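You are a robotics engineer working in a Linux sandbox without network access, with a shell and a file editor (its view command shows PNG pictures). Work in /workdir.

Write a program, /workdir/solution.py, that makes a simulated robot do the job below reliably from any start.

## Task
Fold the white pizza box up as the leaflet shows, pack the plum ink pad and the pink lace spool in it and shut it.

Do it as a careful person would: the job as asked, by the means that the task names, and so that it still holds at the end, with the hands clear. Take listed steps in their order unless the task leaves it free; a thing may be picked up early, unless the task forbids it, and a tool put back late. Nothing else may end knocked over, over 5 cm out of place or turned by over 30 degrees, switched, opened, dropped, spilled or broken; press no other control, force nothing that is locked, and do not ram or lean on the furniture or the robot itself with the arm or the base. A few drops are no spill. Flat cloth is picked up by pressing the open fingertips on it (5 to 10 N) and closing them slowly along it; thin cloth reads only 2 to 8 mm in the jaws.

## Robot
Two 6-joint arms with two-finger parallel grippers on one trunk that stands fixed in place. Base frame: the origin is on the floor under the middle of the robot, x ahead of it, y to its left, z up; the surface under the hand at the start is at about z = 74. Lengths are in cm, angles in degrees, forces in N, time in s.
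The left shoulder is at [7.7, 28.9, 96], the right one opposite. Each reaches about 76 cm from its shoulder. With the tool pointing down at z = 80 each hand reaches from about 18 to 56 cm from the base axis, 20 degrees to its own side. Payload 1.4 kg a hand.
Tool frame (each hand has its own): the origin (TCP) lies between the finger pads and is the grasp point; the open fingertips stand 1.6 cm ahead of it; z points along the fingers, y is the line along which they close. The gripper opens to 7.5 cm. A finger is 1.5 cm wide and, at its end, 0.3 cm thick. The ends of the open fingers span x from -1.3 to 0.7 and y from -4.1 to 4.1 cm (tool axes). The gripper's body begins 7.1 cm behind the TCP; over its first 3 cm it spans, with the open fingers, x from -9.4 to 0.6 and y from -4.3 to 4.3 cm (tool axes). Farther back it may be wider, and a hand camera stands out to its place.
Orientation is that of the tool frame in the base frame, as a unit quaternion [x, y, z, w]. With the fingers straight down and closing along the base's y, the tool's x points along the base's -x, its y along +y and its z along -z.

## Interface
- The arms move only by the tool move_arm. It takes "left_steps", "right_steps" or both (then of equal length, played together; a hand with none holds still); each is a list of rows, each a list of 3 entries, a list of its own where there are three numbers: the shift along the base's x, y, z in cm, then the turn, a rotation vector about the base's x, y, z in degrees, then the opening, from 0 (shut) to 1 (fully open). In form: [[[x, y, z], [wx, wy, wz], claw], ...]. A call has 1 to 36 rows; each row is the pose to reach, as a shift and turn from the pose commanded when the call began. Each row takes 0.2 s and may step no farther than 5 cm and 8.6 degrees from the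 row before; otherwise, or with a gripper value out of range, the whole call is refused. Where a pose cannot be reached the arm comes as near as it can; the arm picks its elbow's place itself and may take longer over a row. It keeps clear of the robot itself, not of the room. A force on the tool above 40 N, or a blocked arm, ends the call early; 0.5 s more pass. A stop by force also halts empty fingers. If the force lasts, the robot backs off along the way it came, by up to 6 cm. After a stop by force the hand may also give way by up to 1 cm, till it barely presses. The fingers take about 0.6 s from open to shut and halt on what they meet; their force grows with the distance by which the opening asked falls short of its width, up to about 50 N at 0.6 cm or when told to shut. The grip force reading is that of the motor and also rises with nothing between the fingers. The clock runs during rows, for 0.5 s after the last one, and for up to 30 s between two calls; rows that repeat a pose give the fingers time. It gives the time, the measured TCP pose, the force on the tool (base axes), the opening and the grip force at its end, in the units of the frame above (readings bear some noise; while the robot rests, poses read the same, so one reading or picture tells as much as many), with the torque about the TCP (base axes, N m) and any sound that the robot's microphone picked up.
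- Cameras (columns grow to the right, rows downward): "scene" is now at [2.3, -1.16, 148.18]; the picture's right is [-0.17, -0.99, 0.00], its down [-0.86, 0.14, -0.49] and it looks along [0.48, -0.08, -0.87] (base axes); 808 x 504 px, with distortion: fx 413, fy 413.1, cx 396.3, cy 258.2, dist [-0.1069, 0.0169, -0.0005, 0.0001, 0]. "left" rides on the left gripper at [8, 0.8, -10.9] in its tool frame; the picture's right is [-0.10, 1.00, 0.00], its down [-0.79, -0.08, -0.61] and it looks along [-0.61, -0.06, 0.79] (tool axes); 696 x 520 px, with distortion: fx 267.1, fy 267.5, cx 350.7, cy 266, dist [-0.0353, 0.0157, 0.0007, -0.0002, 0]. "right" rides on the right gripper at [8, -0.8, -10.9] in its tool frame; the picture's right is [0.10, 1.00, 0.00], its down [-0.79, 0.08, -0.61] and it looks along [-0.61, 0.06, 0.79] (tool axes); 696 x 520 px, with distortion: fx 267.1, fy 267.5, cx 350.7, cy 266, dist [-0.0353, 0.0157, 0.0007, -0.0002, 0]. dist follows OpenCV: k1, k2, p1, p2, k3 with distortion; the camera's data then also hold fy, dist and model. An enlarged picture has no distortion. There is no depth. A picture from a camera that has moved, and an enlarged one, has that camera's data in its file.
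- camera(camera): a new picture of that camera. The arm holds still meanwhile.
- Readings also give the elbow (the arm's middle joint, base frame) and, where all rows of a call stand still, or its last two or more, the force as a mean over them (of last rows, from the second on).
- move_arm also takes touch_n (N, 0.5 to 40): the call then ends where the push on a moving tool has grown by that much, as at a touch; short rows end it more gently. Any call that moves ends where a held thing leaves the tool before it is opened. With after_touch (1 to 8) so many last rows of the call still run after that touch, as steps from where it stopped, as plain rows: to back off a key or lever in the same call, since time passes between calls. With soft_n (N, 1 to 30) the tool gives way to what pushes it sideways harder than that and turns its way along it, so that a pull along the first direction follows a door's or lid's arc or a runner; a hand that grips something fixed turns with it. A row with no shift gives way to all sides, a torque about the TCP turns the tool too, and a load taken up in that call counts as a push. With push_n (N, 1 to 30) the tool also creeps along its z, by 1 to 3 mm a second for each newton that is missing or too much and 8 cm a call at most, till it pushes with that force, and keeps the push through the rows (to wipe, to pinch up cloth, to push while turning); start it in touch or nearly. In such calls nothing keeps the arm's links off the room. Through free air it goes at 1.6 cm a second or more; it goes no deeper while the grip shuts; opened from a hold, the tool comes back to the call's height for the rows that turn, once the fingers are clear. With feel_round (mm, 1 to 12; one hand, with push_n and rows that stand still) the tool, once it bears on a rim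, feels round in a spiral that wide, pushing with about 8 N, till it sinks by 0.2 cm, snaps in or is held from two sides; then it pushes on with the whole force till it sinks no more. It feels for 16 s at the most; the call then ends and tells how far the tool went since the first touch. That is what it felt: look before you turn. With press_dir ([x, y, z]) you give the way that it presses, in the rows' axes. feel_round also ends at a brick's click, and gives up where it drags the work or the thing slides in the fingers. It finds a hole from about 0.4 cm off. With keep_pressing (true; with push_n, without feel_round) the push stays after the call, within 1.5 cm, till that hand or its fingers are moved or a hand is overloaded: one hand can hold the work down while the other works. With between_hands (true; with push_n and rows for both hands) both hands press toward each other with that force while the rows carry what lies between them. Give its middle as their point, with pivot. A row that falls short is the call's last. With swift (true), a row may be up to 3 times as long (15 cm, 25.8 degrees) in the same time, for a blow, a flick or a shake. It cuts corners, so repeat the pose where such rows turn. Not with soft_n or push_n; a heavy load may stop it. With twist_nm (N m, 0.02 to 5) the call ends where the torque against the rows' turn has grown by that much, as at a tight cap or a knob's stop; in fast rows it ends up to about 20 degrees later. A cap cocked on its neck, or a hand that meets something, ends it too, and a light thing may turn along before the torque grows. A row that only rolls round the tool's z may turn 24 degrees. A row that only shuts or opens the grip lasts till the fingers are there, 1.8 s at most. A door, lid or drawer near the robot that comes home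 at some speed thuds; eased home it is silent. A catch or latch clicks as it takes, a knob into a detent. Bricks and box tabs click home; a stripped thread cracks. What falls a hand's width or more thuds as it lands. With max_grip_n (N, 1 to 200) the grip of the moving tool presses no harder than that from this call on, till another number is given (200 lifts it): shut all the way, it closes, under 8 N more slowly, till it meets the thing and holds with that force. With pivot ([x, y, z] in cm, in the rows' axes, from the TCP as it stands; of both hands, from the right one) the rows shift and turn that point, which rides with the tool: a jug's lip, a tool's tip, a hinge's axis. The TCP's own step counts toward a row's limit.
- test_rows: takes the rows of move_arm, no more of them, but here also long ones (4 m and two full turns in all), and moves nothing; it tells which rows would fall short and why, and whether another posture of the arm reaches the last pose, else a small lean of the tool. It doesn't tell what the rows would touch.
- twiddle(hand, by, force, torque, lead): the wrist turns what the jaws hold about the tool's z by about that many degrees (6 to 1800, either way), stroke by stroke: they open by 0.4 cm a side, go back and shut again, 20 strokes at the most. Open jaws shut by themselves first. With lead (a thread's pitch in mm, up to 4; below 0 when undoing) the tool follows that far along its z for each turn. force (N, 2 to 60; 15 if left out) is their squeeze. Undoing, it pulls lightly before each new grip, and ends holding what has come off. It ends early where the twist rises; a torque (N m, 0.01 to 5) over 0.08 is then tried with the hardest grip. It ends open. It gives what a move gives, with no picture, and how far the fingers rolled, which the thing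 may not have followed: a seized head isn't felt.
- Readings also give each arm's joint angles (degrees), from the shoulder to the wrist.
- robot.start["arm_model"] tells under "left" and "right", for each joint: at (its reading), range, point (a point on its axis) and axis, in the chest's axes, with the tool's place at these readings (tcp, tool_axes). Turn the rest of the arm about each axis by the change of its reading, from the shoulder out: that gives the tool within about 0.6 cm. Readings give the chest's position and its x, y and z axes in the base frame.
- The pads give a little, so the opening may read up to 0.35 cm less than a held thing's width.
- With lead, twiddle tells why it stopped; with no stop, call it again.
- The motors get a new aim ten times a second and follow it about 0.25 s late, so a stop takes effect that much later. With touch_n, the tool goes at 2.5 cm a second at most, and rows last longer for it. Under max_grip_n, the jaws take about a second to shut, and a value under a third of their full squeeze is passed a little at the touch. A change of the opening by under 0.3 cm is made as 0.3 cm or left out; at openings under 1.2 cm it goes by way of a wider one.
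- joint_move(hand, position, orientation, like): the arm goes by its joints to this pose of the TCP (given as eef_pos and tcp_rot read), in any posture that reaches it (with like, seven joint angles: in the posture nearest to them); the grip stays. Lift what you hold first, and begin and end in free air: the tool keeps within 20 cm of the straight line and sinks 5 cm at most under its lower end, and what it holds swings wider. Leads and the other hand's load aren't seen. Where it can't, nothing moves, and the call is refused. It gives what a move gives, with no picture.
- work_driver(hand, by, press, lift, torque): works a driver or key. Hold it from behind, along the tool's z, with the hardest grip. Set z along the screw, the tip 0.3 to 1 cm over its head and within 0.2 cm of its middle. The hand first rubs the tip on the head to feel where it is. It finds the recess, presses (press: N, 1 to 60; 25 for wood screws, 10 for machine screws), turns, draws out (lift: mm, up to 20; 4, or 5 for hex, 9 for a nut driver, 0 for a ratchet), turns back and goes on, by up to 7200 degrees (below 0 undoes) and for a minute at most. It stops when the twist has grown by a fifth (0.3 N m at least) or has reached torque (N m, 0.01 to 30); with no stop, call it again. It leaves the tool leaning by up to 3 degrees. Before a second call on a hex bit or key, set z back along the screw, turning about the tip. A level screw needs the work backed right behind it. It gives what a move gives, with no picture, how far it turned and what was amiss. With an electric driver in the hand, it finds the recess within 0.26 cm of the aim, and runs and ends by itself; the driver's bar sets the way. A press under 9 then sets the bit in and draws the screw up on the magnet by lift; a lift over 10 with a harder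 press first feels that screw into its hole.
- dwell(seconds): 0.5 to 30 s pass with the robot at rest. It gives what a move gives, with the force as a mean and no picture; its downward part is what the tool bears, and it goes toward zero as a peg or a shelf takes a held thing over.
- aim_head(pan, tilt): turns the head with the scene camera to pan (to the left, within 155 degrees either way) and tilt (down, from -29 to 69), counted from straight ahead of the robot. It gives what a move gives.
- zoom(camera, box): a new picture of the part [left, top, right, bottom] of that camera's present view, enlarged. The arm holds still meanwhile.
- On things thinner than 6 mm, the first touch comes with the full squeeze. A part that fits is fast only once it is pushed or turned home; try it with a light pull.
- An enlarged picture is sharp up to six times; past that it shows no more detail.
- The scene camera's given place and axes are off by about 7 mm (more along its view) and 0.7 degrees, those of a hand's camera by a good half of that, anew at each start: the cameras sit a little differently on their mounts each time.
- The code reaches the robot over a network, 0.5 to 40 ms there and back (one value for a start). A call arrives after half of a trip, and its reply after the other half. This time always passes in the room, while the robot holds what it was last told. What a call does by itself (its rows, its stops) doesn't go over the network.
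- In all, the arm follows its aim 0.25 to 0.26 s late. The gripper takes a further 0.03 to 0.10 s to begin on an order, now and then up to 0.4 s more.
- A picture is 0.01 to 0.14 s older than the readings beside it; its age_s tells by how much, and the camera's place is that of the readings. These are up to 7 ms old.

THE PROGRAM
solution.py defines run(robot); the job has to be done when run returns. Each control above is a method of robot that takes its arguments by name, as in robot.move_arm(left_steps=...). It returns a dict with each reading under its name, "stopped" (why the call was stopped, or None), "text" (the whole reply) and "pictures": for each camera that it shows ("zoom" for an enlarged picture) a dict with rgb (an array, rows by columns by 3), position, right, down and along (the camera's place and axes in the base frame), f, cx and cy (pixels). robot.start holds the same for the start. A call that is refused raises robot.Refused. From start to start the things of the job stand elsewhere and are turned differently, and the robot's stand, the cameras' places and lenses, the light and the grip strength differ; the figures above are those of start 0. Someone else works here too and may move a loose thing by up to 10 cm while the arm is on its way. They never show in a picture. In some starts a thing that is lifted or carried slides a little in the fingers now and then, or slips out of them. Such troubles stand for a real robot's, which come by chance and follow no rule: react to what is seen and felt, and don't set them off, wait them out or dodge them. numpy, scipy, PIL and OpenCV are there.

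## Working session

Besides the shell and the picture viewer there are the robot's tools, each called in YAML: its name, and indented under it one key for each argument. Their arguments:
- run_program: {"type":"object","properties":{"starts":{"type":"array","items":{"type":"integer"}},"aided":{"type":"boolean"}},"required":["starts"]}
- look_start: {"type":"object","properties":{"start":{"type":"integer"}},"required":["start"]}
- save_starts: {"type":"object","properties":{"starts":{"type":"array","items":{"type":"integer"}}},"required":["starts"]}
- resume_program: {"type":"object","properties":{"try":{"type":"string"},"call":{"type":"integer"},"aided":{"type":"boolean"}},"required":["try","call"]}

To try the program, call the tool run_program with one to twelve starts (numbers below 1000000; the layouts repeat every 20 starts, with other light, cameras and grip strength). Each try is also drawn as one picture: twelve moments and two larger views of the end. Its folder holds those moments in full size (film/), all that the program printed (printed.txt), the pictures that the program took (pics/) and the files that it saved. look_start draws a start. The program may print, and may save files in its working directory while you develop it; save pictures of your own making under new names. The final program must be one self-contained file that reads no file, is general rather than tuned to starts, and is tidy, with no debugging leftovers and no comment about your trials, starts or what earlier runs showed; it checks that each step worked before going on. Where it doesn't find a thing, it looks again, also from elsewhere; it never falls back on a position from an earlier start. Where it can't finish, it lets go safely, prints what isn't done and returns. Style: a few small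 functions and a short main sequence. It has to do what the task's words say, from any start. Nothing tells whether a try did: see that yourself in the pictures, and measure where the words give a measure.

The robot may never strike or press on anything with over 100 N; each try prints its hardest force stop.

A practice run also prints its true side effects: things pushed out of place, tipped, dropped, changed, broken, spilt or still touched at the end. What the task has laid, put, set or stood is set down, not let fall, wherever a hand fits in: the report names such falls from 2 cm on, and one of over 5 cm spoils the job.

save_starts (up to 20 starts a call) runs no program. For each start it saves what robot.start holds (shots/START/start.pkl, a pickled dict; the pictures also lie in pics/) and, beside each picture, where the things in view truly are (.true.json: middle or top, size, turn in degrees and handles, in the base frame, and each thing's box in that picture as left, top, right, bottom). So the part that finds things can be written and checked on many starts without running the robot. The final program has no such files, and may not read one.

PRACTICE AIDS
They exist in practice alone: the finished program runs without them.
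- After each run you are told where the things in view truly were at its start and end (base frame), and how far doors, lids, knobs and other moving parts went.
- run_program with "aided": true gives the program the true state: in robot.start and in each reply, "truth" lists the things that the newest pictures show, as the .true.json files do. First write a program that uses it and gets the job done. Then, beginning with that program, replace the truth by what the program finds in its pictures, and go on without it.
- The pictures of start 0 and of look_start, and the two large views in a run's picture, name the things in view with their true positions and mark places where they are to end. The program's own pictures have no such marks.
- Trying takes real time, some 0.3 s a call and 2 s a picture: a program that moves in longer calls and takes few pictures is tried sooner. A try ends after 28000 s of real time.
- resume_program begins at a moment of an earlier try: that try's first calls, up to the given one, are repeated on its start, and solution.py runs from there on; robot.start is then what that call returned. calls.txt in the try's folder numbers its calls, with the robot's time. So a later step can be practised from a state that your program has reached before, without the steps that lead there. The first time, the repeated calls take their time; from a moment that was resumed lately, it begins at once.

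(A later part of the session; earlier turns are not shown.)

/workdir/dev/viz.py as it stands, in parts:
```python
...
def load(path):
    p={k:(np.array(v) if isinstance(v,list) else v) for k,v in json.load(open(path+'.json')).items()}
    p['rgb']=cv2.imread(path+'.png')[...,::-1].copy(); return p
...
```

run_program:
  starts: [20,29,32,38]
  aided: true

```text
start 20: the program ran to its end; ended at 1341 s after 543 calls; force stops 0; side effects: none; picture: runs/094_start20/film.png
truly, at the start (base frame, cm): white pizza box middle [41.7, 3.4, 74.1], turned -176.0 degrees; plum ink pad middle [51.4, 29.0, 74.8], turned -57.0 degrees; white pizza box inside top [41.7, 3.2, 74.3], turned -176.0 degrees; pink lace spool middle [51.1, -40.3, 74.9], turned -86.0 degrees; white pizza box right front ear middle [29.9, 13.0, 74.1], turned to -0.0 degrees (shut 90.0, open 0.0); white pizza box front wall middle [40.9, 13.7, 74.1], turned to -0.0 degrees (shut 90.0, open 0.0); white pizza box right side middle [30.6, 2.6, 74.1], turned to 0.0 degrees (shut 90.0, open 0.0); white pizza box wall top middle [40.7, 16.4, 74.1], turned to -0.0 degrees (shut 90.0, open 0.0); white pizza box inner wall middle [40.5, 19.1, 74.1], turned to 0.0 degrees (shut 90.0, open 0.0); white pizza box right back ear middle [31.4, -7.7, 74.1], turned to 0.0 degrees (shut 90.0, open 0.0); white pizza box left front ear middle [51.9, 14.7, 74.1], turned to -0.0 degrees (shut 90.0, open 0.0); white pizza box back wall middle [42.5, -6.9, 74.1], turned to -0.0 degrees (shut 90.0, open 0.0); white pizza box left side middle [52.7, 4.3, 74.1], turned to 0.0 degrees (shut 90.0, open 0.0); white pizza box lid flap middle [43.9, -26.0, 74.1], turned to 0.0 degrees (shut 90.0,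 open 0.0); white pizza box left back ear middle [53.5, -6.0, 74.1], turned to 0.0 degrees (shut 90.0, open 0.0); white pizza box right lid wing middle [33.2, -17.7, 74.1], turned to 0.0 degrees (shut 90.0, open 0.0)
truly, at the end (base frame, cm): white pizza box middle [55.1, 25.3, 74.1], turned 176.0 degrees; plum ink pad middle [56.4, 26.6, 75.1], turned -87.0 degrees; white pizza box inside top [55.1, 25.1, 74.3], turned 176.0 degrees; pink lace spool middle [45.9, 2.3, 74.9], turned -70.0 degrees; white pizza box right side middle [46.5, 25.8, 76.6], turned to 90.6 degrees (shut 90.0, open 0.0); white pizza box wall top middle [55.6, 32.8, 79.0], turned to 86.1 degrees (shut 90.0, open 0.0); white pizza box front wall middle [55.6, 33.2, 76.6], turned to 89.4 degrees (shut 90.0, open 0.0); white pizza box inner wall middle [55.6, 32.5, 76.6], turned to 93.0 degrees (shut 90.0, open 0.0); white pizza box right lid wing middle [46.2, 12.9, 85.0], turned to 92.4 degrees (shut 90.0, open 0.0); white pizza box right back ear middle [48.7, 18.0, 76.5], turned to 88.8 degrees (shut 90.0, open 0.0); white pizza box lid flap middle [54.1, 9.3, 92.4], turned to 60.6 degrees (shut 90.0, open 0.0); white pizza box lid middle [54.2, 10.8, 84.0], turned to 29.6 degrees (shut 90.0, open 0.0); white pizza box back wall middle [54.5, 15.5, 75.6], turned to 38.3 degrees (shut 90.0, open 0.0); pink t-shirt middle [66.5, 50.7, 76.2], its own corners (two of the hem, then the upper outer ends) [[68.8, 45.7, 74.3], [65.9, 51.1, 74.2], [72.7, 54.0, 74.1], [55.0, 46.3, 74.1]], the middle of its top edge [63.0, 55.3, 74.2], 22% lying open; white pizza box left side middle [63.7, 24.7, 76.6], turned to 91.4 degrees (shut 90.0, open 0.0); white pizza box left back ear middle [60.5, 17.3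, 76.5], turned to 89.3 degrees (shut 90.0, open 0.0)
truly, parts that move: white pizza box right front ear turns from 90 (shut) to 0 (open) degrees: -0 at the start, -50.4 to 153.4 on the way, 89.6 at the end; white pizza box front wall turns from 90 (shut) to 0 (open) degrees: -0 at the start, -0.7 to 91.4 on the way, 89.4 at the end; white pizza box right side turns from 90 (shut) to 0 (open) degrees: 0 at the start, 0 to 152.2 on the way, 90.6 at the end; white pizza box wall top turns from 90 (shut) to 0 (open) degrees: -0 at the start, -0.1 to 92.5 on the way, 86.1 at the end; white pizza box inner wall turns from 90 (shut) to 0 (open) degrees: 0 at the start, 0 to 108.9 on the way, 93 at the end; white pizza box right back ear turns from 90 (shut) to 0 (open) degrees: 0 at the start, -50.3 to 152 on the way, 88.8 at the end; white pizza box left front ear turns from 90 (shut) to 0 (open) degrees: -0 at the start, -72.1 to 153.4 on the way, 89.6 at the end; white pizza box back wall turns from 90 (shut) to 0 (open) degrees: -0 at the start, -1.8 to 90.6 on the way, 38.3 at the end
UNFINISHED pack the pink lace spool 543

start 29: the program ran to its end; ended at 1602 s after 644 calls; force stops 7, the hardest at 49 N; side effects: none; picture: runs/094_start29/film.png
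truly, at the start (base frame, cm): white pizza box middle [36.6, -6.5, 74.1], turned 176.0 degrees; plum ink pad middle [40.8, 20.9, 74.8], turned -128.0 degrees; white pizza box inside top [36.6, -6.6, 74.3], turned 176.0 degrees; pink lace spool middle [47.3, -43.4, 74.9], turned -82.0 degrees; white pizza box right front ear middle [26.4, 4.8, 74.1], turned to -0.0 degrees (shut 90.0, open 0.0); white pizza box front wall middle [37.4, 3.8, 74.1], turned to -0.0 degrees (shut 90.0, open 0.0); white pizza box wall top middle [37.6, 6.6, 74.1], turned to -0.0 degrees (shut 90.0, open 0.0); white pizza box inner wall middle [37.8, 9.2, 74.1], turned to 0.0 degrees (shut 90.0, open 0.0); white pizza box right side middle [25.6, -5.6, 74.1], turned to 0.0 degrees (shut 90.0, open 0.0); white pizza box left front ear middle [48.4, 3.2, 74.1], turned to -0.0 degrees (shut 90.0, open 0.0); white pizza box right back ear middle [24.8, -15.9, 74.1], turned to 0.0 degrees (shut 90.0, open 0.0); white pizza box lid flap middle [34.4, -35.9, 74.1], turned to 0.0 degrees (shut 90.0, open 0.0); white pizza box back wall middle [35.8, -16.8, 74.1], turned to -0.0 degrees (shut 90.0, open 0.0); white pizza box left side middle [47.6, -7.3, 74.1], turned to 0.0 degrees (shut 90.0, open 0.0); white pizza box right lid wing middle [25.1, -26.1, 74.1], turned to 0.0 degrees (shut 90.0, open 0.0); white pizza box lid middle [35.1, -26.5, 74.1], turned to 0.0 degrees (shut 90.0, open 0.0)
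truly, at the end (base frame, cm): white pizza box middle [39.7, 7.3, 74.1], turned 176.0 degrees; plum ink pad middle [41.7, 9.3, 75.1], turned -91.0 degrees; white pizza box inside top [39.6, 7.2, 74.3], turned 176.0 degrees; pink lace spool middle [36.0, 2.6, 75.2], turned -111.0 degrees; white pizza box lid flap middle [37.9, -17.5, 84.6], turned to 61.0 degrees (shut 90.0, open 0.0); white pizza box wall top middle [40.2, 14.9, 79.0], turned to 86.5 degrees (shut 90.0, open 0.0); white pizza box front wall middle [40.2, 15.2, 76.6], turned to 89.4 degrees (shut 90.0, open 0.0); white pizza box inner wall middle [40.2, 14.5, 76.6], turned to 92.6 degrees (shut 90.0, open 0.0); white pizza box right lid wing middle [30.3, -10.2, 80.2], turned to 92.6 degrees (shut 90.0, open 0.0); white pizza box lid middle [38.3, -11.5, 78.5], turned to 29.8 degrees (shut 90.0, open 0.0); pink t-shirt middle [61.5, 45.7, 76.2], its own corners (two of the hem, then the upper outer ends) [[63.8, 40.6, 74.3], [60.9, 46.1, 74.2], [67.7, 48.9, 74.1], [50.0, 41.3, 74.1]], the middle of its top edge [58.0, 50.2, 74.2], 22% lying open; white pizza box left lid wing middle [46.5, -11.3, 80.2], turned to 91.7 degrees (shut 90.0, open 0.0); white pizza box right side middle [31.1, 7.9, 76.6], turned to 91.5 degrees (shut 90.0, open 0.0); white pizza box left side middle [48.3, 6.7, 76.6], turned to 90.4 degrees (shut 90.0, open 0.0)
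truly, parts that move: white pizza box right front ear turns from 90 (shut) to 0 (open) degrees: -0 at the start, -73.5 to 152.3 on the way, 89.6 at the end; white pizza box front wall turns from 90 (shut) to 0 (open) degrees: -0 at the start, -1.4 to 91.4 on the way, 89.4 at the end; white pizza box wall top turns from 90 (shut) to 0 (open) degrees: -0 at the start, -0.1 to 93.7 on the way, 86.5 at the end; white pizza box inner wall turns from 90 (shut) to 0 (open) degrees: 0 at the start, 0 to 110.7 on the way, 92.6 at the end; white pizza box right side turns from 90 (shut) to 0 (open) degrees: 0 at the start, 0 to 159.2 on the way, 91.5 at the end; white pizza box left front ear turns from 90 (shut) to 0 (open) degrees: -0 at the start, -71.4 to 152.6 on the way, 89.6 at the end; white pizza box right back ear turns from 90 (shut) to 0 (open) degrees: 0 at the start, -73.5 to 153.3 on the way, 87.2 at the end; white pizza box lid flap turns from 90 (shut) to 0 (open) degrees: 0 at the start, -8.4 to 103.2 on the way, 61 at the end
UNFINISHED raise the back wall 644

start 32: the program ran to its end; ended at 1220 s after 480 calls; force stops 0; side effects: none; picture: runs/094_start32/film.png
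truly, at the start (base frame, cm): white pizza box middle [43.2, 2.1, 74.1], turned -172.0 degrees; plum ink pad middle [53.0, 27.7, 74.8], turned -77.0 degrees; white pizza box inside top [43.2, 1.9, 74.3], turned -172.0 degrees; pink lace spool middle [51.9, -35.6, 74.9], turned -102.0 degrees; white pizza box right back ear middle [33.7, -9.7, 74.1], turned to 0.0 degrees (shut 90.0, open 0.0); white pizza box right lid wing middle [36.2, -19.6, 74.1], turned to 0.0 degrees (shut 90.0, open 0.0); white pizza box right side middle [32.2, 0.5, 74.1], turned to 0.0 degrees (shut 90.0, open 0.0); white pizza box back wall middle [44.7, -8.2, 74.1], turned to -0.0 degrees (shut 90.0, open 0.0); white pizza box lid middle [46.0, -17.9, 74.1], turned to 0.0 degrees (shut 90.0, open 0.0); white pizza box lid flap middle [47.4, -27.1, 74.1], turned to 0.0 degrees (shut 90.0, open 0.0); white pizza box right front ear middle [30.8, 10.9, 74.1], turned to -0.0 degrees (shut 90.0, open 0.0); white pizza box left lid wing middle [56.0, -16.8, 74.1], turned to 0.0 degrees (shut 90.0, open 0.0); white pizza box left back ear middle [55.6, -6.5, 74.1], turned to 0.0 degrees (shut 90.0, open 0.0); white pizza box front wall middle [41.7, 12.3, 74.1], turned to -0.0 degrees (shut 90.0, open 0.0); white pizza box left side middle [54.2, 3.6, 74.1], turned to 0.0 degrees (shut 90.0, open 0.0); white pizza box inner wall middle [41.0, 17.7, 74.1], turned to 0.0 degrees (shut 90.0, open 0.0)
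truly, at the end (base frame, cm): white pizza box middle [43.4, 5.2, 74.1], turned -175.0 degrees; plum ink pad middle [45.7, 7.5, 75.1], turned -86.0 degrees; white pizza box wall top middle [42.8, 12.8, 79.0], turned to 85.7 degrees (shut 90.0, open 0.0); white pizza box front wall middle [42.8, 13.1, 76.6], turned to 89.4 degrees (shut 90.0, open 0.0); white pizza box inner wall middle [42.8, 12.4, 76.6], turned to 93.7 degrees (shut 90.0, open 0.0); white pizza box lid flap middle [42.9, 12.0, 76.3], turned to 84.4 degrees (shut 90.0, open 0.0); pink t-shirt middle [66.5, 50.7, 76.2], its own corners (two of the hem, then the upper outer ends) [[68.8, 45.7, 74.3], [65.9, 51.1, 74.2], [72.7, 54.0, 74.1], [55.0, 46.3, 74.1]], the middle of its top edge [63.0, 55.3, 74.2], 22% lying open; white pizza box right side middle [34.8, 4.6, 76.6], turned to 91.4 degrees (shut 90.0, open 0.0); white pizza box right lid wing middle [35.3, 4.1, 76.8], turned to 92.4 degrees (shut 90.0, open 0.0); white pizza box lid middle [43.5, 4.5, 78.6], turned to 95.0 degrees (shut 90.0, open 0.0); white pizza box left side middle [52.0, 5.9, 76.6], turned to 91.4 degrees (shut 90.0, open 0.0); white pizza box left lid wing middle [51.6, 5.4, 76.8], turned to 91.4 degrees (shut 90.0, open 0.0)
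truly, parts that move: white pizza box right back ear turns from 90 (shut) to 0 (open) degrees: 0 at the start, -68.5 to 151.8 on the way, 90.2 at the end; white pizza box right lid wing turns from 90 (shut) to 0 (open) degrees: 0 at the start, 0 to 155.4 on the way, 92.4 at the end; white pizza box right side turns from 90 (shut) to 0 (open) degrees: 0 at the start, 0 to 157.7 on the way, 91.4 at the end; white pizza box back wall turns from 90 (shut) to 0 (open) degrees: -0 at the start, -1.3 to 90.6 on the way, 87.6 at the end; white pizza box lid turns from 90 (shut) to 0 (open) degrees: 0 at the start, -0.5 to 95 on the way, 95 at the end; white pizza box lid flap turns from 90 (shut) to 0 (open) degrees: 0 at the start, -8.7 to 102.3 on the way, 84.4 at the end; white pizza box right front ear turns from 90 (shut) to 0 (open) degrees: -0 at the start, -68.5 to 152.6 on the way, 89.6 at the end; white pizza box left lid wing turns from 90 (shut) to 0 (open) degrees: 0 at the start, 0 to 153.7 on the way, 91.4 at the end
ALL DONE 480

start 38: the program ran to its end; ended at 1616 s after 657 calls; force stops 0; side effects: none; picture: runs/094_start38/film.png
truly, at the start (base frame, cm): white pizza box middle [35.9, 5.8, 74.1], turned 157.0 degrees; plum ink pad middle [40.7, 32.2, 74.8], turned -90.0 degrees; white pizza box inside top [35.9, 5.7, 74.3], turned 157.0 degrees; pink lace spool middle [37.0, -38.0, 74.9], turned -86.0 degrees; white pizza box lid middle [28.2, -12.8, 74.1], turned to -0.0 degrees (shut 90.0, open 0.0); white pizza box left lid wing middle [37.3, -16.9, 74.1], turned to 0.0 degrees (shut 90.0, open 0.0); white pizza box lid flap middle [24.6, -21.4, 74.1], turned to 0.0 degrees (shut 90.0, open 0.0); white pizza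 box back wall middle [32.0, -3.7, 74.1], turned to -0.0 degrees (shut 90.0, open 0.0); white pizza box right lid wing middle [18.8, -9.2, 74.1], turned to 0.0 degrees (shut 90.0, open 0.0); white pizza box left back ear middle [42.2, -7.9, 74.1], turned to 0.0 degrees (shut 90.0, open 0.0); white pizza box right back ear middle [21.8, 0.6, 74.1], turned to 0.0 degrees (shut 90.0, open 0.0); white pizza box left side middle [46.1, 1.6, 74.1], turned to 0.0 degrees (shut 90.0, open 0.0); white pizza box right side middle [25.7, 10.1, 74.1], turned to 0.0 degrees (shut 90.0, open 0.0); white pizza box right front ear middle [29.8, 19.8, 74.1], turned to -0.0 degrees (shut 90.0, open 0.0); pink t-shirt middle [56.5, 50.7, 76.2], its own corners (two of the hem, then the upper outer ends) [[58.8, 45.6, 74.3], [55.9, 51.1, 74.2], [62.7, 53.9, 74.1], [45.0, 46.3, 74.1]], the middle of its top edge [53.0, 55.2, 74.2], 22% lying open; white pizza box inner wall middle [42.0, 20.4, 74.1], turned to 0.0 degrees (shut 90.0, open 0.0)
truly, at the end (base frame, cm): white pizza box middle [46.6, -7.8, 74.1], turned -178.0 degrees; plum ink pad middle [47.6, -4.6, 75.1], turned -89.0 degrees; white pizza box inside top [46.6, -7.9, 74.3], turned -178.0 degrees; pink lace spool middle [40.7, -3.7, 75.2], turned -79.0 degrees; white pizza box lid flap middle [47.5, -34.9, 81.6], turned to 60.1 degrees (shut 90.0, open 0.0); white pizza box right lid wing middle [39.1, -27.4, 79.4], turned to 92.4 degrees (shut 90.0, open 0.0); white pizza box lid middle [47.2, -27.4, 77.5], turned to 2.8 degrees (shut 90.0, open 0.0); white pizza box left lid wing middle [55.4, -26.9, 79.4], turned to 91.8 degrees (shut 90.0, open 0.0); pink t-shirt middle [56.5, 50.7, 76.2], its own corners (two of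 the hem, then the upper outer ends) [[58.8, 45.6, 74.3], [55.9, 51.1, 74.2], [62.7, 53.9, 74.1], [45.0, 46.3, 74.1]], the middle of its top edge [53.0, 55.2, 74.2], 22% lying open; white pizza box right back ear middle [40.9, -15.7, 76.5], turned to 86.7 degrees (shut 90.0, open 0.0); white pizza box back wall middle [46.9, -18.0, 74.7], turned to 14.3 degrees (shut 90.0, open 0.0); white pizza box left back ear middle [52.9, -15.6, 76.6], turned to 80.6 degrees (shut 90.0, open 0.0); white pizza box right side middle [38.0, -8.0, 76.6], turned to 90.8 degrees (shut 90.0, open 0.0)
truly, parts that move: white pizza box lid turns from 90 (shut) to 0 (open) degrees: -0 at the start, -0.8 to 16.8 on the way, 2.8 at the end; white pizza box left lid wing turns from 90 (shut) to 0 (open) degrees: 0 at the start, 0 to 154 on the way, 91.8 at the end; white pizza box lid flap turns from 90 (shut) to 0 (open) degrees: 0 at the start, -7.2 to 103.9 on the way, 60.1 at the end; white pizza box back wall turns from 90 (shut) to 0 (open) degrees: -0 at the start, -1.3 to 90.6 on the way, 14.3 at the end; white pizza box right lid wing turns from 90 (shut) to 0 (open) degrees: 0 at the start, 0 to 155.1 on the way, 92.4 at the end; white pizza box left back ear turns from 90 (shut) to 0 (open) degrees: 0 at the start, -72.5 to 152.8 on the way, 80.6 at the end; white pizza box right back ear turns from 90 (shut) to 0 (open) degrees: 0 at the start, -72.5 to 151.4 on the way, 86.7 at the end; white pizza box left side turns from 90 (shut) to 0 (open) degrees: 0 at the start, 0 to 158.9 on the way, 89.7 at the end
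UNFINISHED pack the pink lace spool 657
```

```bash
cd /workdir; for s in 20 29 32 38; do echo "--- $s"; grep "==\|Stopped\|STOP" runs/094_start$s/trace.txt | grep -v "left the tool\|== find\|== measure\|== move" | sed 's/== //; s/ the / /g; s/Stopped: box has been moved/(moved)/' | cut -c1-100 | awk '/UPSET/{printf "%s ",$0; next} /\(moved\)/{printf "%s ",$0; next} {print}' | grep -v "^fold.*ear.*=9[012]"; done
```

```text
--- 20
crease near side #81-115 at [40. 5. 4.] near=7/9 
crease far side #115-134 at [40. 5. 3.] far=14 
UPSET [-3. 6. -8.] (moved) bend far side #134-141 at [40. 5. 3.] far=12 NOT DONE
bend far side #141-155 at [40. 5. 3.] far=58 
stand far side up #155-177 at [40. 5. 3.] far=93 
stand near side up #177-198 at [40. 5. 4.] near=90/90 
UPSET [8. 2. -8.] (moved) fold far front ear in #198-205 at [40. 5. 4.] ffe=-40/-40 NOT DONE
UPSET [-5. 1. -0.] (moved) fold near front ear in #223-230 at [40. 5. 4.] nfe=-25/-26 NOT DONE
lift front #287-307 at [40. 5. 0.] front=0/0 inner=17/9 
UPSET [0. -5. -19.] (moved) raise front wall #307-314 at [40. 5. 0.] front=0/0 inner=16/9 NOT DONE
raise front wall #314-328 at [40. 5. 0.] front=48/52 inner=26/10 
UPSET [3. -4. 7.] (moved) lock inner wall #328-335 at [40. 5. 0.] front=48/52 NOT DONE
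lock inner wall #335-371 at [41. 3. 8.] front=90/89 
UPSET [8. 6. 18.] (moved) raise back wall #371-379 at [41. 3. 9.] back=0/0 NOT DONE
raise back wall #379-396 at [40. 6. 0.] back=42/42 
fold near wing in #396-407 at [45. 14. -1.] nw=93/92 
fold far wing in #407-418 at [41. 11. -11.] fw=92 
fold flap in #418-428 at [39. 7. -5.] flap=62 
DROP left 22 24 [45.1 10.1 82.2]
Stopped: plum ink pad is not in fingers
pack plum ink pad #428-478
DROP right 25 47 [29. -16.8 80. ]
Stopped: pink lace spool is not in fingers
Stopped: box does not look as it should
Stopped: box does not look as it should
Stopped: box does not look as it should
--- 29
crease near side #81-115 at [40. 4. 1.] near=8 
UPSET [-1. 8. -13.] (moved) crease far side #115-123 at [40. 4. 1.] far=1 NOT DONE
crease far side #123-141 at [40. 4. -0.] far=9 NOT DONE
crease far side #141-156 at [40. 4. -1.] far=15 
UPSET [3. -7. 17.] (moved) bend far side #156-163 at [40. 4. -1.] far=16 NOT DONE
bend far side #163-176 at [40. 4. -1.] far=57 
stand far side up #176-198 at [40. 4. -1.] far=94 
UPSET [-5. 3. -17.] (moved) stand near side up #198-205 at [40. 4. -1.] near=31/32 NOT DONE
stand near side up #205-228 at [40. 4. -1.] near=94/95 
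UPSET [-5. 2. 14.] (moved) fold near back ear in #277-284 at [40. 4. -1.] nbe=-39/-41 NOT DONE
lift front #300-317 at [41. 4. -1.] front=0/0 inner=15/11 
raise front wall #317-331 at [41. 4. -2.] front=48/52 inner=26/12 
lock inner wall #331-369 at [41. 4. -6.] front=90/89 
UPSET [7. 2. 2.] (moved) raise back wall #369-377 at [41. 4. -6.] back=0/0 NOT DONE
raise back wall #377-391 at [41. 4. -7.] back=35/42 
fold near wing in #391-402 at [47. 10. -6.] nw=94/93 
fold far wing in #402-413 at [42. 9. -13.] fw=90 
fold flap in #413-423 at [41. 7. -5.] flap=59 
DROP left 18 24 [44.5 16.6 82. ]
Stopped: plum ink pad is not in fingers
Stopped: plum ink pad is not in fingers
pack plum ink pad #423-488
DROP right 40 45 [35.1 -9.2 82.9]
Stopped: pink lace spool is not in fingers
Stopped: pink lace spool is gone
#541 pinch_wall<carry<make_room STOP stopped in row 4 (left hand): force on tool passed its limit at
Stopped: stopped in row 4 (left hand): force on tool passed i
pack pink lace spool #488-549
#552 pinch_wall<carry<make_room STOP stopped in row 4 (left hand): force on tool passed its limit at
Stopped: stopped in row 4 (left hand): force on tool passed i
shut lid #549-559 at [40. 19. -23.] back=21/14 lid=-6 NOT DONE
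#571 raise_back<upset STOP stopped in row 8 (right hand): force on tool passed its limit at 40 N (th
Stopped: stopped in row 8 (right hand): force on tool passed 
raise back wall #559-578 at [40. 7. -3.] back=28 NOT DONE
#587 raise_back<upset STOP stopped in row 8 (right hand): force on tool passed its limit at 49 N (th
Stopped: stopped in row 8 (right hand): force on tool passed 
raise back wall #578-594 at [40. 7. -4.] back=22 NOT DONE
#603 raise_back<upset STOP stopped in row 8 (right hand): force on tool passed its limit at 44 N (th
Stopped: stopped in row 8 (right hand): force on tool passed 
raise back wall #594-610 at [40. 7. -4.] back=21 NOT DONE
#619 raise_back<upset STOP stopped in row 8 (right hand): force on tool passed its limit at 45 N (th
Stopped: stopped in row 8 (right hand): force on tool passed 
raise back wall #610-626 at [40. 7. -5.] back=23 NOT DONE
#635 raise_back<upset STOP stopped in row 8 (right hand): force on tool passed its limit at 45 N (th
Stopped: stopped in row 8 (right hand): force on tool passed 
raise back wall #626-642 at [40. 7. -5.] back=22 NOT DONE
--- 32
crease near side #81-114 at [40. 5. 8.] near=9 
crease far side #114-132 at [40. 5. 7.] far=11 
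bend far side #132-145 at [40. 5. 7.] far=50 
stand far side up #145-168 at [40. 5. 7.] far=93 
stand near side up #168-189 at [40. 5. 7.] near=93/93 
lift front #251-269 at [40. 5. 7.] front=0/0 inner=12/10 
raise front wall #269-283 at [40. 5. 7.] front=48/52 inner=26/12 
UPSET [-4. 4. -12.] (moved) lock inner wall #283-290 at [40. 5. 7.] front=48/52 NOT DONE
lock inner wall #290-317 at [40. 4. 7.] front=89/89 
UPSET [3. 6. 3.] (moved) raise back wall #317-324 at [40. 4. 7.] back=0 NOT DONE
raise back wall #324-341 at [39. 5. -7.] back=38/42 
fold near wing in #341-352 at [47. 11. -6.] nw=95/93 
fold far wing in #352-363 at [41. 10. -15.] fw=90 
fold flap in #363-373 at [40. 8. -6.] flap=60 
DROP left 4 24 [47.4 37. 79.2]
Stopped: plum ink pad is not in fingers
pack plum ink pad #373-405
DROP right 29 47 [26.6 -10.2 81.7]
Stopped: pink lace spool is not in fingers
#417 park<withdraw STOP ['right hand out of reach, approached as far as arm can: row 2 (row 2: joint
Stopped: out of reach, approached as far as arm can: row 2 (row 2
#418 back_off<withdraw STOP ['right hand out of reach, approached as far as arm can: row 9 (row 9: j
Stopped: out of reach, approached as far as arm can: row 9 (row 9
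pack pink lace spool #405-447
UPSET [-4. 1. 11.] (moved) shut lid #447-454 at [43. 8. 13.] back=33 lid=13/9 NOT DONE
shut lid #454-480 at [41. 6. 5.] back=88 lid=97/95 
--- 38
UPSET [5. 7. -20.] (moved) crease near side #81-89 at [36. 5. -22.] near=0/0 NOT DONE
crease near side #89-150 at [38. 6. 1.] near=10/9 
crease far side #150-167 at [38. 6. -0.] far=14 
bend far side #167-180 at [38. 6. -0.] far=50 
stand far side up #180-202 at [38. 6. -0.] far=94 
UPSET [4. 6. 4.] (moved) bend near side #202-209 at [38. 6. -0.] near=22/22 NOT DONE
#214 bend_side<upset STOP ["right hand out of reach, approached as far as arm can: row 25 (row 25: a
Stopped: out of reach, approached as far as arm can: row 25 (row 
bend near side #209-221 at [38. 6. -0.] near=22/22 
UPSET [-1. 7. -10.] (moved) stand near side up #221-228 at [38. 6. -0.] near=22/22 NOT DONE
bend near side #228-249 at [40. 6. 0.] near=50/51 
stand near side up #249-267 at [40. 6. 0.] near=89/90 NOT DONE
stand near side up #267-289 at [40. 6. 1.] near=93/95 
UPSET [3. -8. 19.] (moved) fold far front ear in #289-296 at [40. 6. 1.] ffe=-38/-40 NOT DONE
UPSET [4. -0. -19.] (moved) lift front #360-367 at [41. 6. 1.] front=-0/-0 inner=0/0 NOT DONE
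lift front #367-385 at [41. 6. 0.] front=-0/1 inner=29/24 
raise front wall #385-399 at [41. 6. -0.] front=44/42 inner=29/24 
lock inner wall #399-422 at [41. 5. -1.] front=89/89 
UPSET [3. -3. -13.] (moved) raise back wall #422-430 at [41. 5. -1.] back=0/0 NOT DONE
raise back wall #430-447 at [41. 6. 3.] back=41/42 
fold near wing in #447-458 at [45. 13. -1.] nw=94/93 
fold far wing in #458-469 at [41. 11. -10.] fw=91 
fold flap in #469-479 at [39. 6. -9.] flap=59 
DROP left 14 25 [42.5 22.7 79.2]
Stopped: plum ink pad is not in fingers
pack plum ink pad #479-520
DROP right 36 39 [37.6 -4. 82.2]
Stopped: pink lace spool is not in fingers
Stopped: pink lace spool is gone
(moved) Stopped: pink lace spool is not in sight
```

```bash
cd /workdir && cat > dev/items.py <<'EOF'
"""items.py run lo hi: calls with true item and box changes"""
import sys,pickle,glob,numpy as np
log,_=pickle.load(open(glob.glob('/workdir/runs/'+sys.argv[1])[0]+'/log.pkl','rb')); lo,hi=map(int,sys.argv[2:4]); last={}
for n,c,w,a,r in log:
    t=r.get('truth') or []; t=t['things'] if isinstance(t,dict) else t; out=[]
    for x in t:
        k={'plum ink pad':'pad','pink lace spool':'spool','white pizza box':'box','white pizza box back wall':'back','white pizza box lid':'lid'}.get(x['name'])
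        if not k: continue
        v=np.array([x['now']/4]) if 'now' in x else np.array([*x['centre'],x['yaw']/10,x['tilt']/10]) if 'centre' in x else None
        if v is not None and (k not in last or abs(v-last[k]).max()>.5):
            last[k]=v; out.append(k+'='+(f'{v[0]*4:.0f}' if len(v)==1 else '(%.1f %.1f %.1f %.0f t%.0f)'%(*v[:3],v[3]*10,v[4]*10)))
    if lo<=n<=hi:
        hands=' '.join(h[0].upper()+'(%.0f %.0f %.0f)w%.1f'%(*r[h+'_eef_pos'],r[h+'_width']) for h in ('left','right') if abs(r[h+'_eef_pos'][1])<39 or r[h+'_eef_pos'][2]<92)
        if out or c=='move_arm' or len(sys.argv)>4: print(n,c[:4] if c!='move_arm' else '',w[:20],hands,*out,(r['stopped'] or '')[:50])
EOF
python3 dev/items.py 094_start20 478 543; grep -A0 "look" runs/094_start20/trace.txt | tail -8 | cut -c1-120
```

```text
481  pinch_wall<carry<mak L(46 16 86)w3.9 
483  pinch_wall<carry<mak L(46 16 78)w0.9 
484  pinch_wall<carry<mak L(46 16 78)w0.9 
485  carry<make_room<stow L(44 14 78)w0.9 box=(44.8 7.0 74.2 -177 t0) pad=(47.2 10.1 75.2 -87 t0) 
487  release_wall<stow L(44 14 86)w3.0 
488  park<release_wall<st  
491  pick<pack<stow R(51 -41 84)w7.5 
492  pick<pack<stow R(51 -41 80)w7.5 
494  pick<pack<stow R(51 -40 76)w7.5 
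495  pick<pack<stow R(51 -40 76)w5.3 
496  bring<pack<stow R(30 -15 80)w7.5 spool=(29.9 -16.3 74.9 -70 t0) 
497  bring<pack<stow R(42 4 82)w0.0 
498  back_off<withdraw R(42 4 89)w2.0 
499  park<withdraw  
500  park<withdraw  
503  pinch_wall<carry<mak L(44 14 86)w4.0 
505  pinch_wall<carry<mak L(44 14 78)w0.9 
506  pinch_wall<carry<mak L(44 14 78)w0.9 
507  carry<make_room<stow L(44 13 78)w0.9 box=(46.8 6.6 74.2 -165 t0) pad=(48.4 10.1 75.2 -74 t0) 
509  release_wall<stow L(44 13 86)w3.0 
510  park<release_wall<st  
513  pick<pack<stow R(30 -16 83)w7.5 
514  pick<pack<stow R(30 -16 80)w7.5 
516  pick<pack<stow R(29 -15 76)w7.5 
517  pick<pack<stow R(30 -15 76)w5.3 
518  bring<pack<stow R(36 -3 82)w5.3 box=(49.6 18.8 74.1 169 t0) pad=(51.3 20.5 75.1 -96 t0) spool=(35.8 -4.0 81.0 -66 t0) back=59 
519  bring<pack<stow R(45 3 82)w5.3 box=(54.4 22.0 74.1 178 t0) pad=(55.7 23.5 75.1 -85 t0) spool=(45.1 1.7 80.7 -70 t4) lid=10 back=71 
520  bring<pack<stow R(45 4 78)w5.3 box=(54.9 24.4 74.1 178 t0) pad=(56.2 25.9 75.1 -85 t0) spool=(46.2 2.4 76.7 -70 t7) lid=41 back=39 
521  bring<pack<stow R(45 3 76)w5.3 box=(55.2 25.2 74.1 177 t0) pad=(56.4 26.5 75.2 -86 t0) spool=(45.9 2.2 75.3 -70 t6) lid=64 back=17 
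522  bring<pack<stow R(46 4 95)w6.7 spool=(45.9 2.3 74.9 -70 t0) lid=30 back=38 
523  park<bring<pack<stow  
528  park<withdraw  
529  park<withdraw  
534  park<withdraw  
535  park<withdraw  
540  park<withdraw  
541  park<withdraw  
542  park<withdraw  
543  park<withdraw  
Stopped: the box does not look as it should
#527 look [45.7 6.1 16.1] [-9.4 -19.2 20.1] fit 0.74
--
Stopped: the box does not look as it should
#533 look [45.7 6.1 16.1] [-9.4 -19.2 20.1] fit 0.74
--
Stopped: the box does not look as it should
#539 look [45.7 6.1 16.1] [-9.4 -19.2 20.1] fit 0.74
```

```bash
cd /workdir && python3 dev/items.py 094_start29 428 572 | grep "=\|stopped\|pick" | cut -c1-150; echo; python3 dev/items.py 094_start38 483 600 | grep "=\|stopped\|pick" | cut -c1-150
```

```text
431  pick<pack<stow L(41 43 84)w7.5 
432  pick<pack<stow L(41 43 80)w7.5 
434  pick<pack<stow L(41 44 77)w7.5 
435  pick<pack<stow L(41 44 76)w5.0 
436  bring<pack<stow L(44 16 82)w7.5 pad=(45.3 18.4 74.8 -89 t0) 
453  pinch_wall<carry<mak L(42 13 77)w0.9 lid=4 
455  carry<make_room<stow L(41 3 77)w0.9 box=(42.3 -3.1 74.2 -177 t0) 
461  pick<pack<stow L(46 18 84)w7.5 
462  pick<pack<stow L(46 18 80)w7.5 
464  pick<pack<stow L(45 18 76)w7.5 
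465  pick<pack<stow L(45 18 76)w5.0 
466  bring<pack<stow L(45 12 79)w3.3 stopped in row 6 (left hand): the held thing left 
476  pick<pack<stow L(45 18 84)w7.5 
477  pick<pack<stow L(45 18 80)w7.5 
479  pick<pack<stow L(45 18 76)w7.5 
480  pick<pack<stow L(45 18 76)w5.0 
481  bring<pack<stow L(45 -2 83)w5.0 pad=(44.8 -0.7 81.0 -88 t1) 
482  bring<pack<stow L(44 -2 78)w5.0 pad=(44.7 -0.6 76.1 -88 t0) 
483  bring<pack<stow L(44 -2 77)w5.0 pad=(44.7 -0.7 75.2 -88 t0) 
492  pick<pack<stow R(47 -44 84)w7.5 
493  pick<pack<stow R(47 -44 80)w7.5 
495  pick<pack<stow R(47 -44 76)w7.5 
496  pick<pack<stow R(47 -44 76)w5.3 
497  bring<pack<stow R(26 -12 81)w5.3 spool=(26.9 -12.1 79.9 -62 t2) 
498  bring<pack<stow R(34 -9 83)w7.5 spool=(34.4 -9.2 79.8 -73 t6) 
509  carry<make_room<stow L(36 9 78)w0.9 box=(37.1 2.6 74.3 -178 t1) pad=(39.6 5.1 75.3 -88 t1) spool=(29.2 -3.2 80.1 -74 t6) 
512  carry<make_room<stow L(32 9 78)w0.9 box=(34.5 3.2 74.2 -169 t0) pad=(36.6 5.9 75.2 -79 t0) spool=(27.7 -3.9 79.8 -65 t6) 
518  pick<pack<stow R(29 -5 84)w7.5 box=(37.1 24.5 74.1 166 t0) pad=(39.9 25.8 75.1 -103 t0) spool=(28.4 21.5 79.7 -90 t9) lid=2 back=16 
519  pick<pack<stow R(29 -5 80)w7.5 box=(37.2 25.9 74.1 167 t0) pad=(40.0 27.3 75.1 -103 t0) spool=(28.6 22.9 79.7 -90 t10) back=6 
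521  back_off<withdraw R(30 -5 88)w7.5 back=11 
532  carry<make_room<stow L(42 10 78)w0.0 box=(39.4 19.4 74.1 160 t0) pad=(42.1 20.9 75.1 -109 t0) spool=(34.8 16.3 75.2 -126 t180) back=13 
536  release_wall<carry<m L(42 10 86)w3.0 box=(39.7 17.9 74.1 157 t0) pad=(42.5 19.4 75.1 -111 t0) spool=(34.9 15.2 75.2 -128 t180) 
541  pinch_wall<carry<mak L(42 23 81)w3.9 stopped in row 4 (left hand): the force on the too
552  pinch_wall<carry<mak L(41 23 81)w3.9 stopped in row 4 (left hand): the force on the too
555  back_off<withdraw<up L(40 23 89)w5.9 box=(40.0 18.8 74.1 158 t0) pad=(42.5 20.1 75.1 -110 t0) 
564  carry<make_room<upse L(39 14 78)w0.9 box=(39.5 7.3 74.2 177 t0) pad=(41.4 9.3 75.2 -90 t0) spool=(35.9 2.5 75.2 -108 t180) 
567  raise_back<upset L(39 15 78)w0.9 box=(39.5 7.6 76.1 177 t14) pad=(41.5 9.8 76.5 -90 t14) spool=(36.0 3.2 78.3 -109 t166) 
569  raise_back<upset L(39 14 78)w0.9 R(38 -21 84)w0.0 box=(39.5 7.3 74.2 177 t0) pad=(41.4 9.3 75.2 -91 t0) spool=(35.9 2.5 75.2 -108 t180) 
570  raise_back<upset L(39 14 78)w0.9 R(39 -14 92)w0.0 lid=7 
571  raise_back<upset L(39 14 78)w0.9 R(39 -5 90)w0.0 lid=90 stopped in row 8 (right hand): the force on the to
572  back_off<withdraw<up L(39 14 78)w0.9 R(38 -12 91)w2.0 lid=62 

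487  pick<pack<stow L(40 43 84)w7.5 
488  pick<pack<stow L(39 43 80)w7.5 
490  pick<pack<stow L(40 43 76)w7.5 
491  pick<pack<stow L(40 43 76)w5.0 
492  bring<pack<stow L(44 23 79)w7.5 pad=(43.4 22.9 74.8 -95 t0) 
503  carry<make_room<stow L(43 9 77)w0.9 box=(43.0 1.3 74.2 -179 t0) 
509  pick<pack<stow L(44 23 84)w7.5 
510  pick<pack<stow L(44 23 80)w7.5 
512  pick<pack<stow L(44 23 76)w7.5 
513  pick<pack<stow L(44 23 76)w5.0 
514  bring<pack<stow L(46 4 82)w5.0 pad=(45.4 3.7 81.0 -90 t0) 
515  bring<pack<stow L(46 4 77)w5.0 pad=(45.5 3.6 76.2 -90 t0) 
516  bring<pack<stow L(46 4 76)w5.0 pad=(45.3 3.4 75.2 -90 t0) 
524  pick<pack<stow R(37 -39 84)w7.5 
525  pick<pack<stow R(37 -39 81)w7.5 
527  pick<pack<stow R(37 -38 76)w7.5 
528  pick<pack<stow R(37 -38 76)w5.3 
529  bring<pack<stow R(33 -4 87)w5.3 spool=(34.0 -5.0 85.6 -74 t1) 
530  bring<pack<stow R(37 -3 83)w7.5 spool=(37.5 -3.5 75.2 -80 t0) 
546  carry<make_room<stow L(40 16 78)w0.9 box=(39.2 8.4 74.2 174 t0) pad=(41.7 10.3 75.2 -97 t0) spool=(33.2 4.3 75.2 -87 t0) 
549  carry<make_room<stow L(36 17 78)w0.9 box=(37.2 8.8 74.2 -178 t0) pad=(39.4 11.1 75.2 -88 t0) spool=(31.8 3.9 75.2 -79 t0) 
557  views<locate<pick<pa L(38 13 90)w7.5 
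560  pick<pack<stow R(31 4 84)w7.5 box=(39.9 30.6 74.1 154 t0) pad=(42.6 31.0 75.1 -116 t0) spool=(32.8 28.7 75.2 -107 t0) lid=2 back=21 
561  pick<pack<stow R(31 4 81)w7.5 box=(40.9 31.8 74.1 154 t0) pad=(43.6 32.1 75.1 -117 t0) spool=(33.8 29.9 75.2 -107 t0) back=12 
563  back_off<withdraw R(31 4 89)w7.5 back=17 
579  carry<make_room<stow L(44 14 78)w0.0 box=(42.4 22.9 74.1 143 t0) pad=(44.9 23.6 75.1 -125 t0) spool=(35.1 22.7 75.2 -117 t0) 
583  release_wall<carry<m L(44 13 85)w3.0 box=(42.4 21.2 74.1 144 t0) pad=(44.9 22.1 75.1 -125 t0) spool=(35.1 21.1 75.2 -116 t0) 
```

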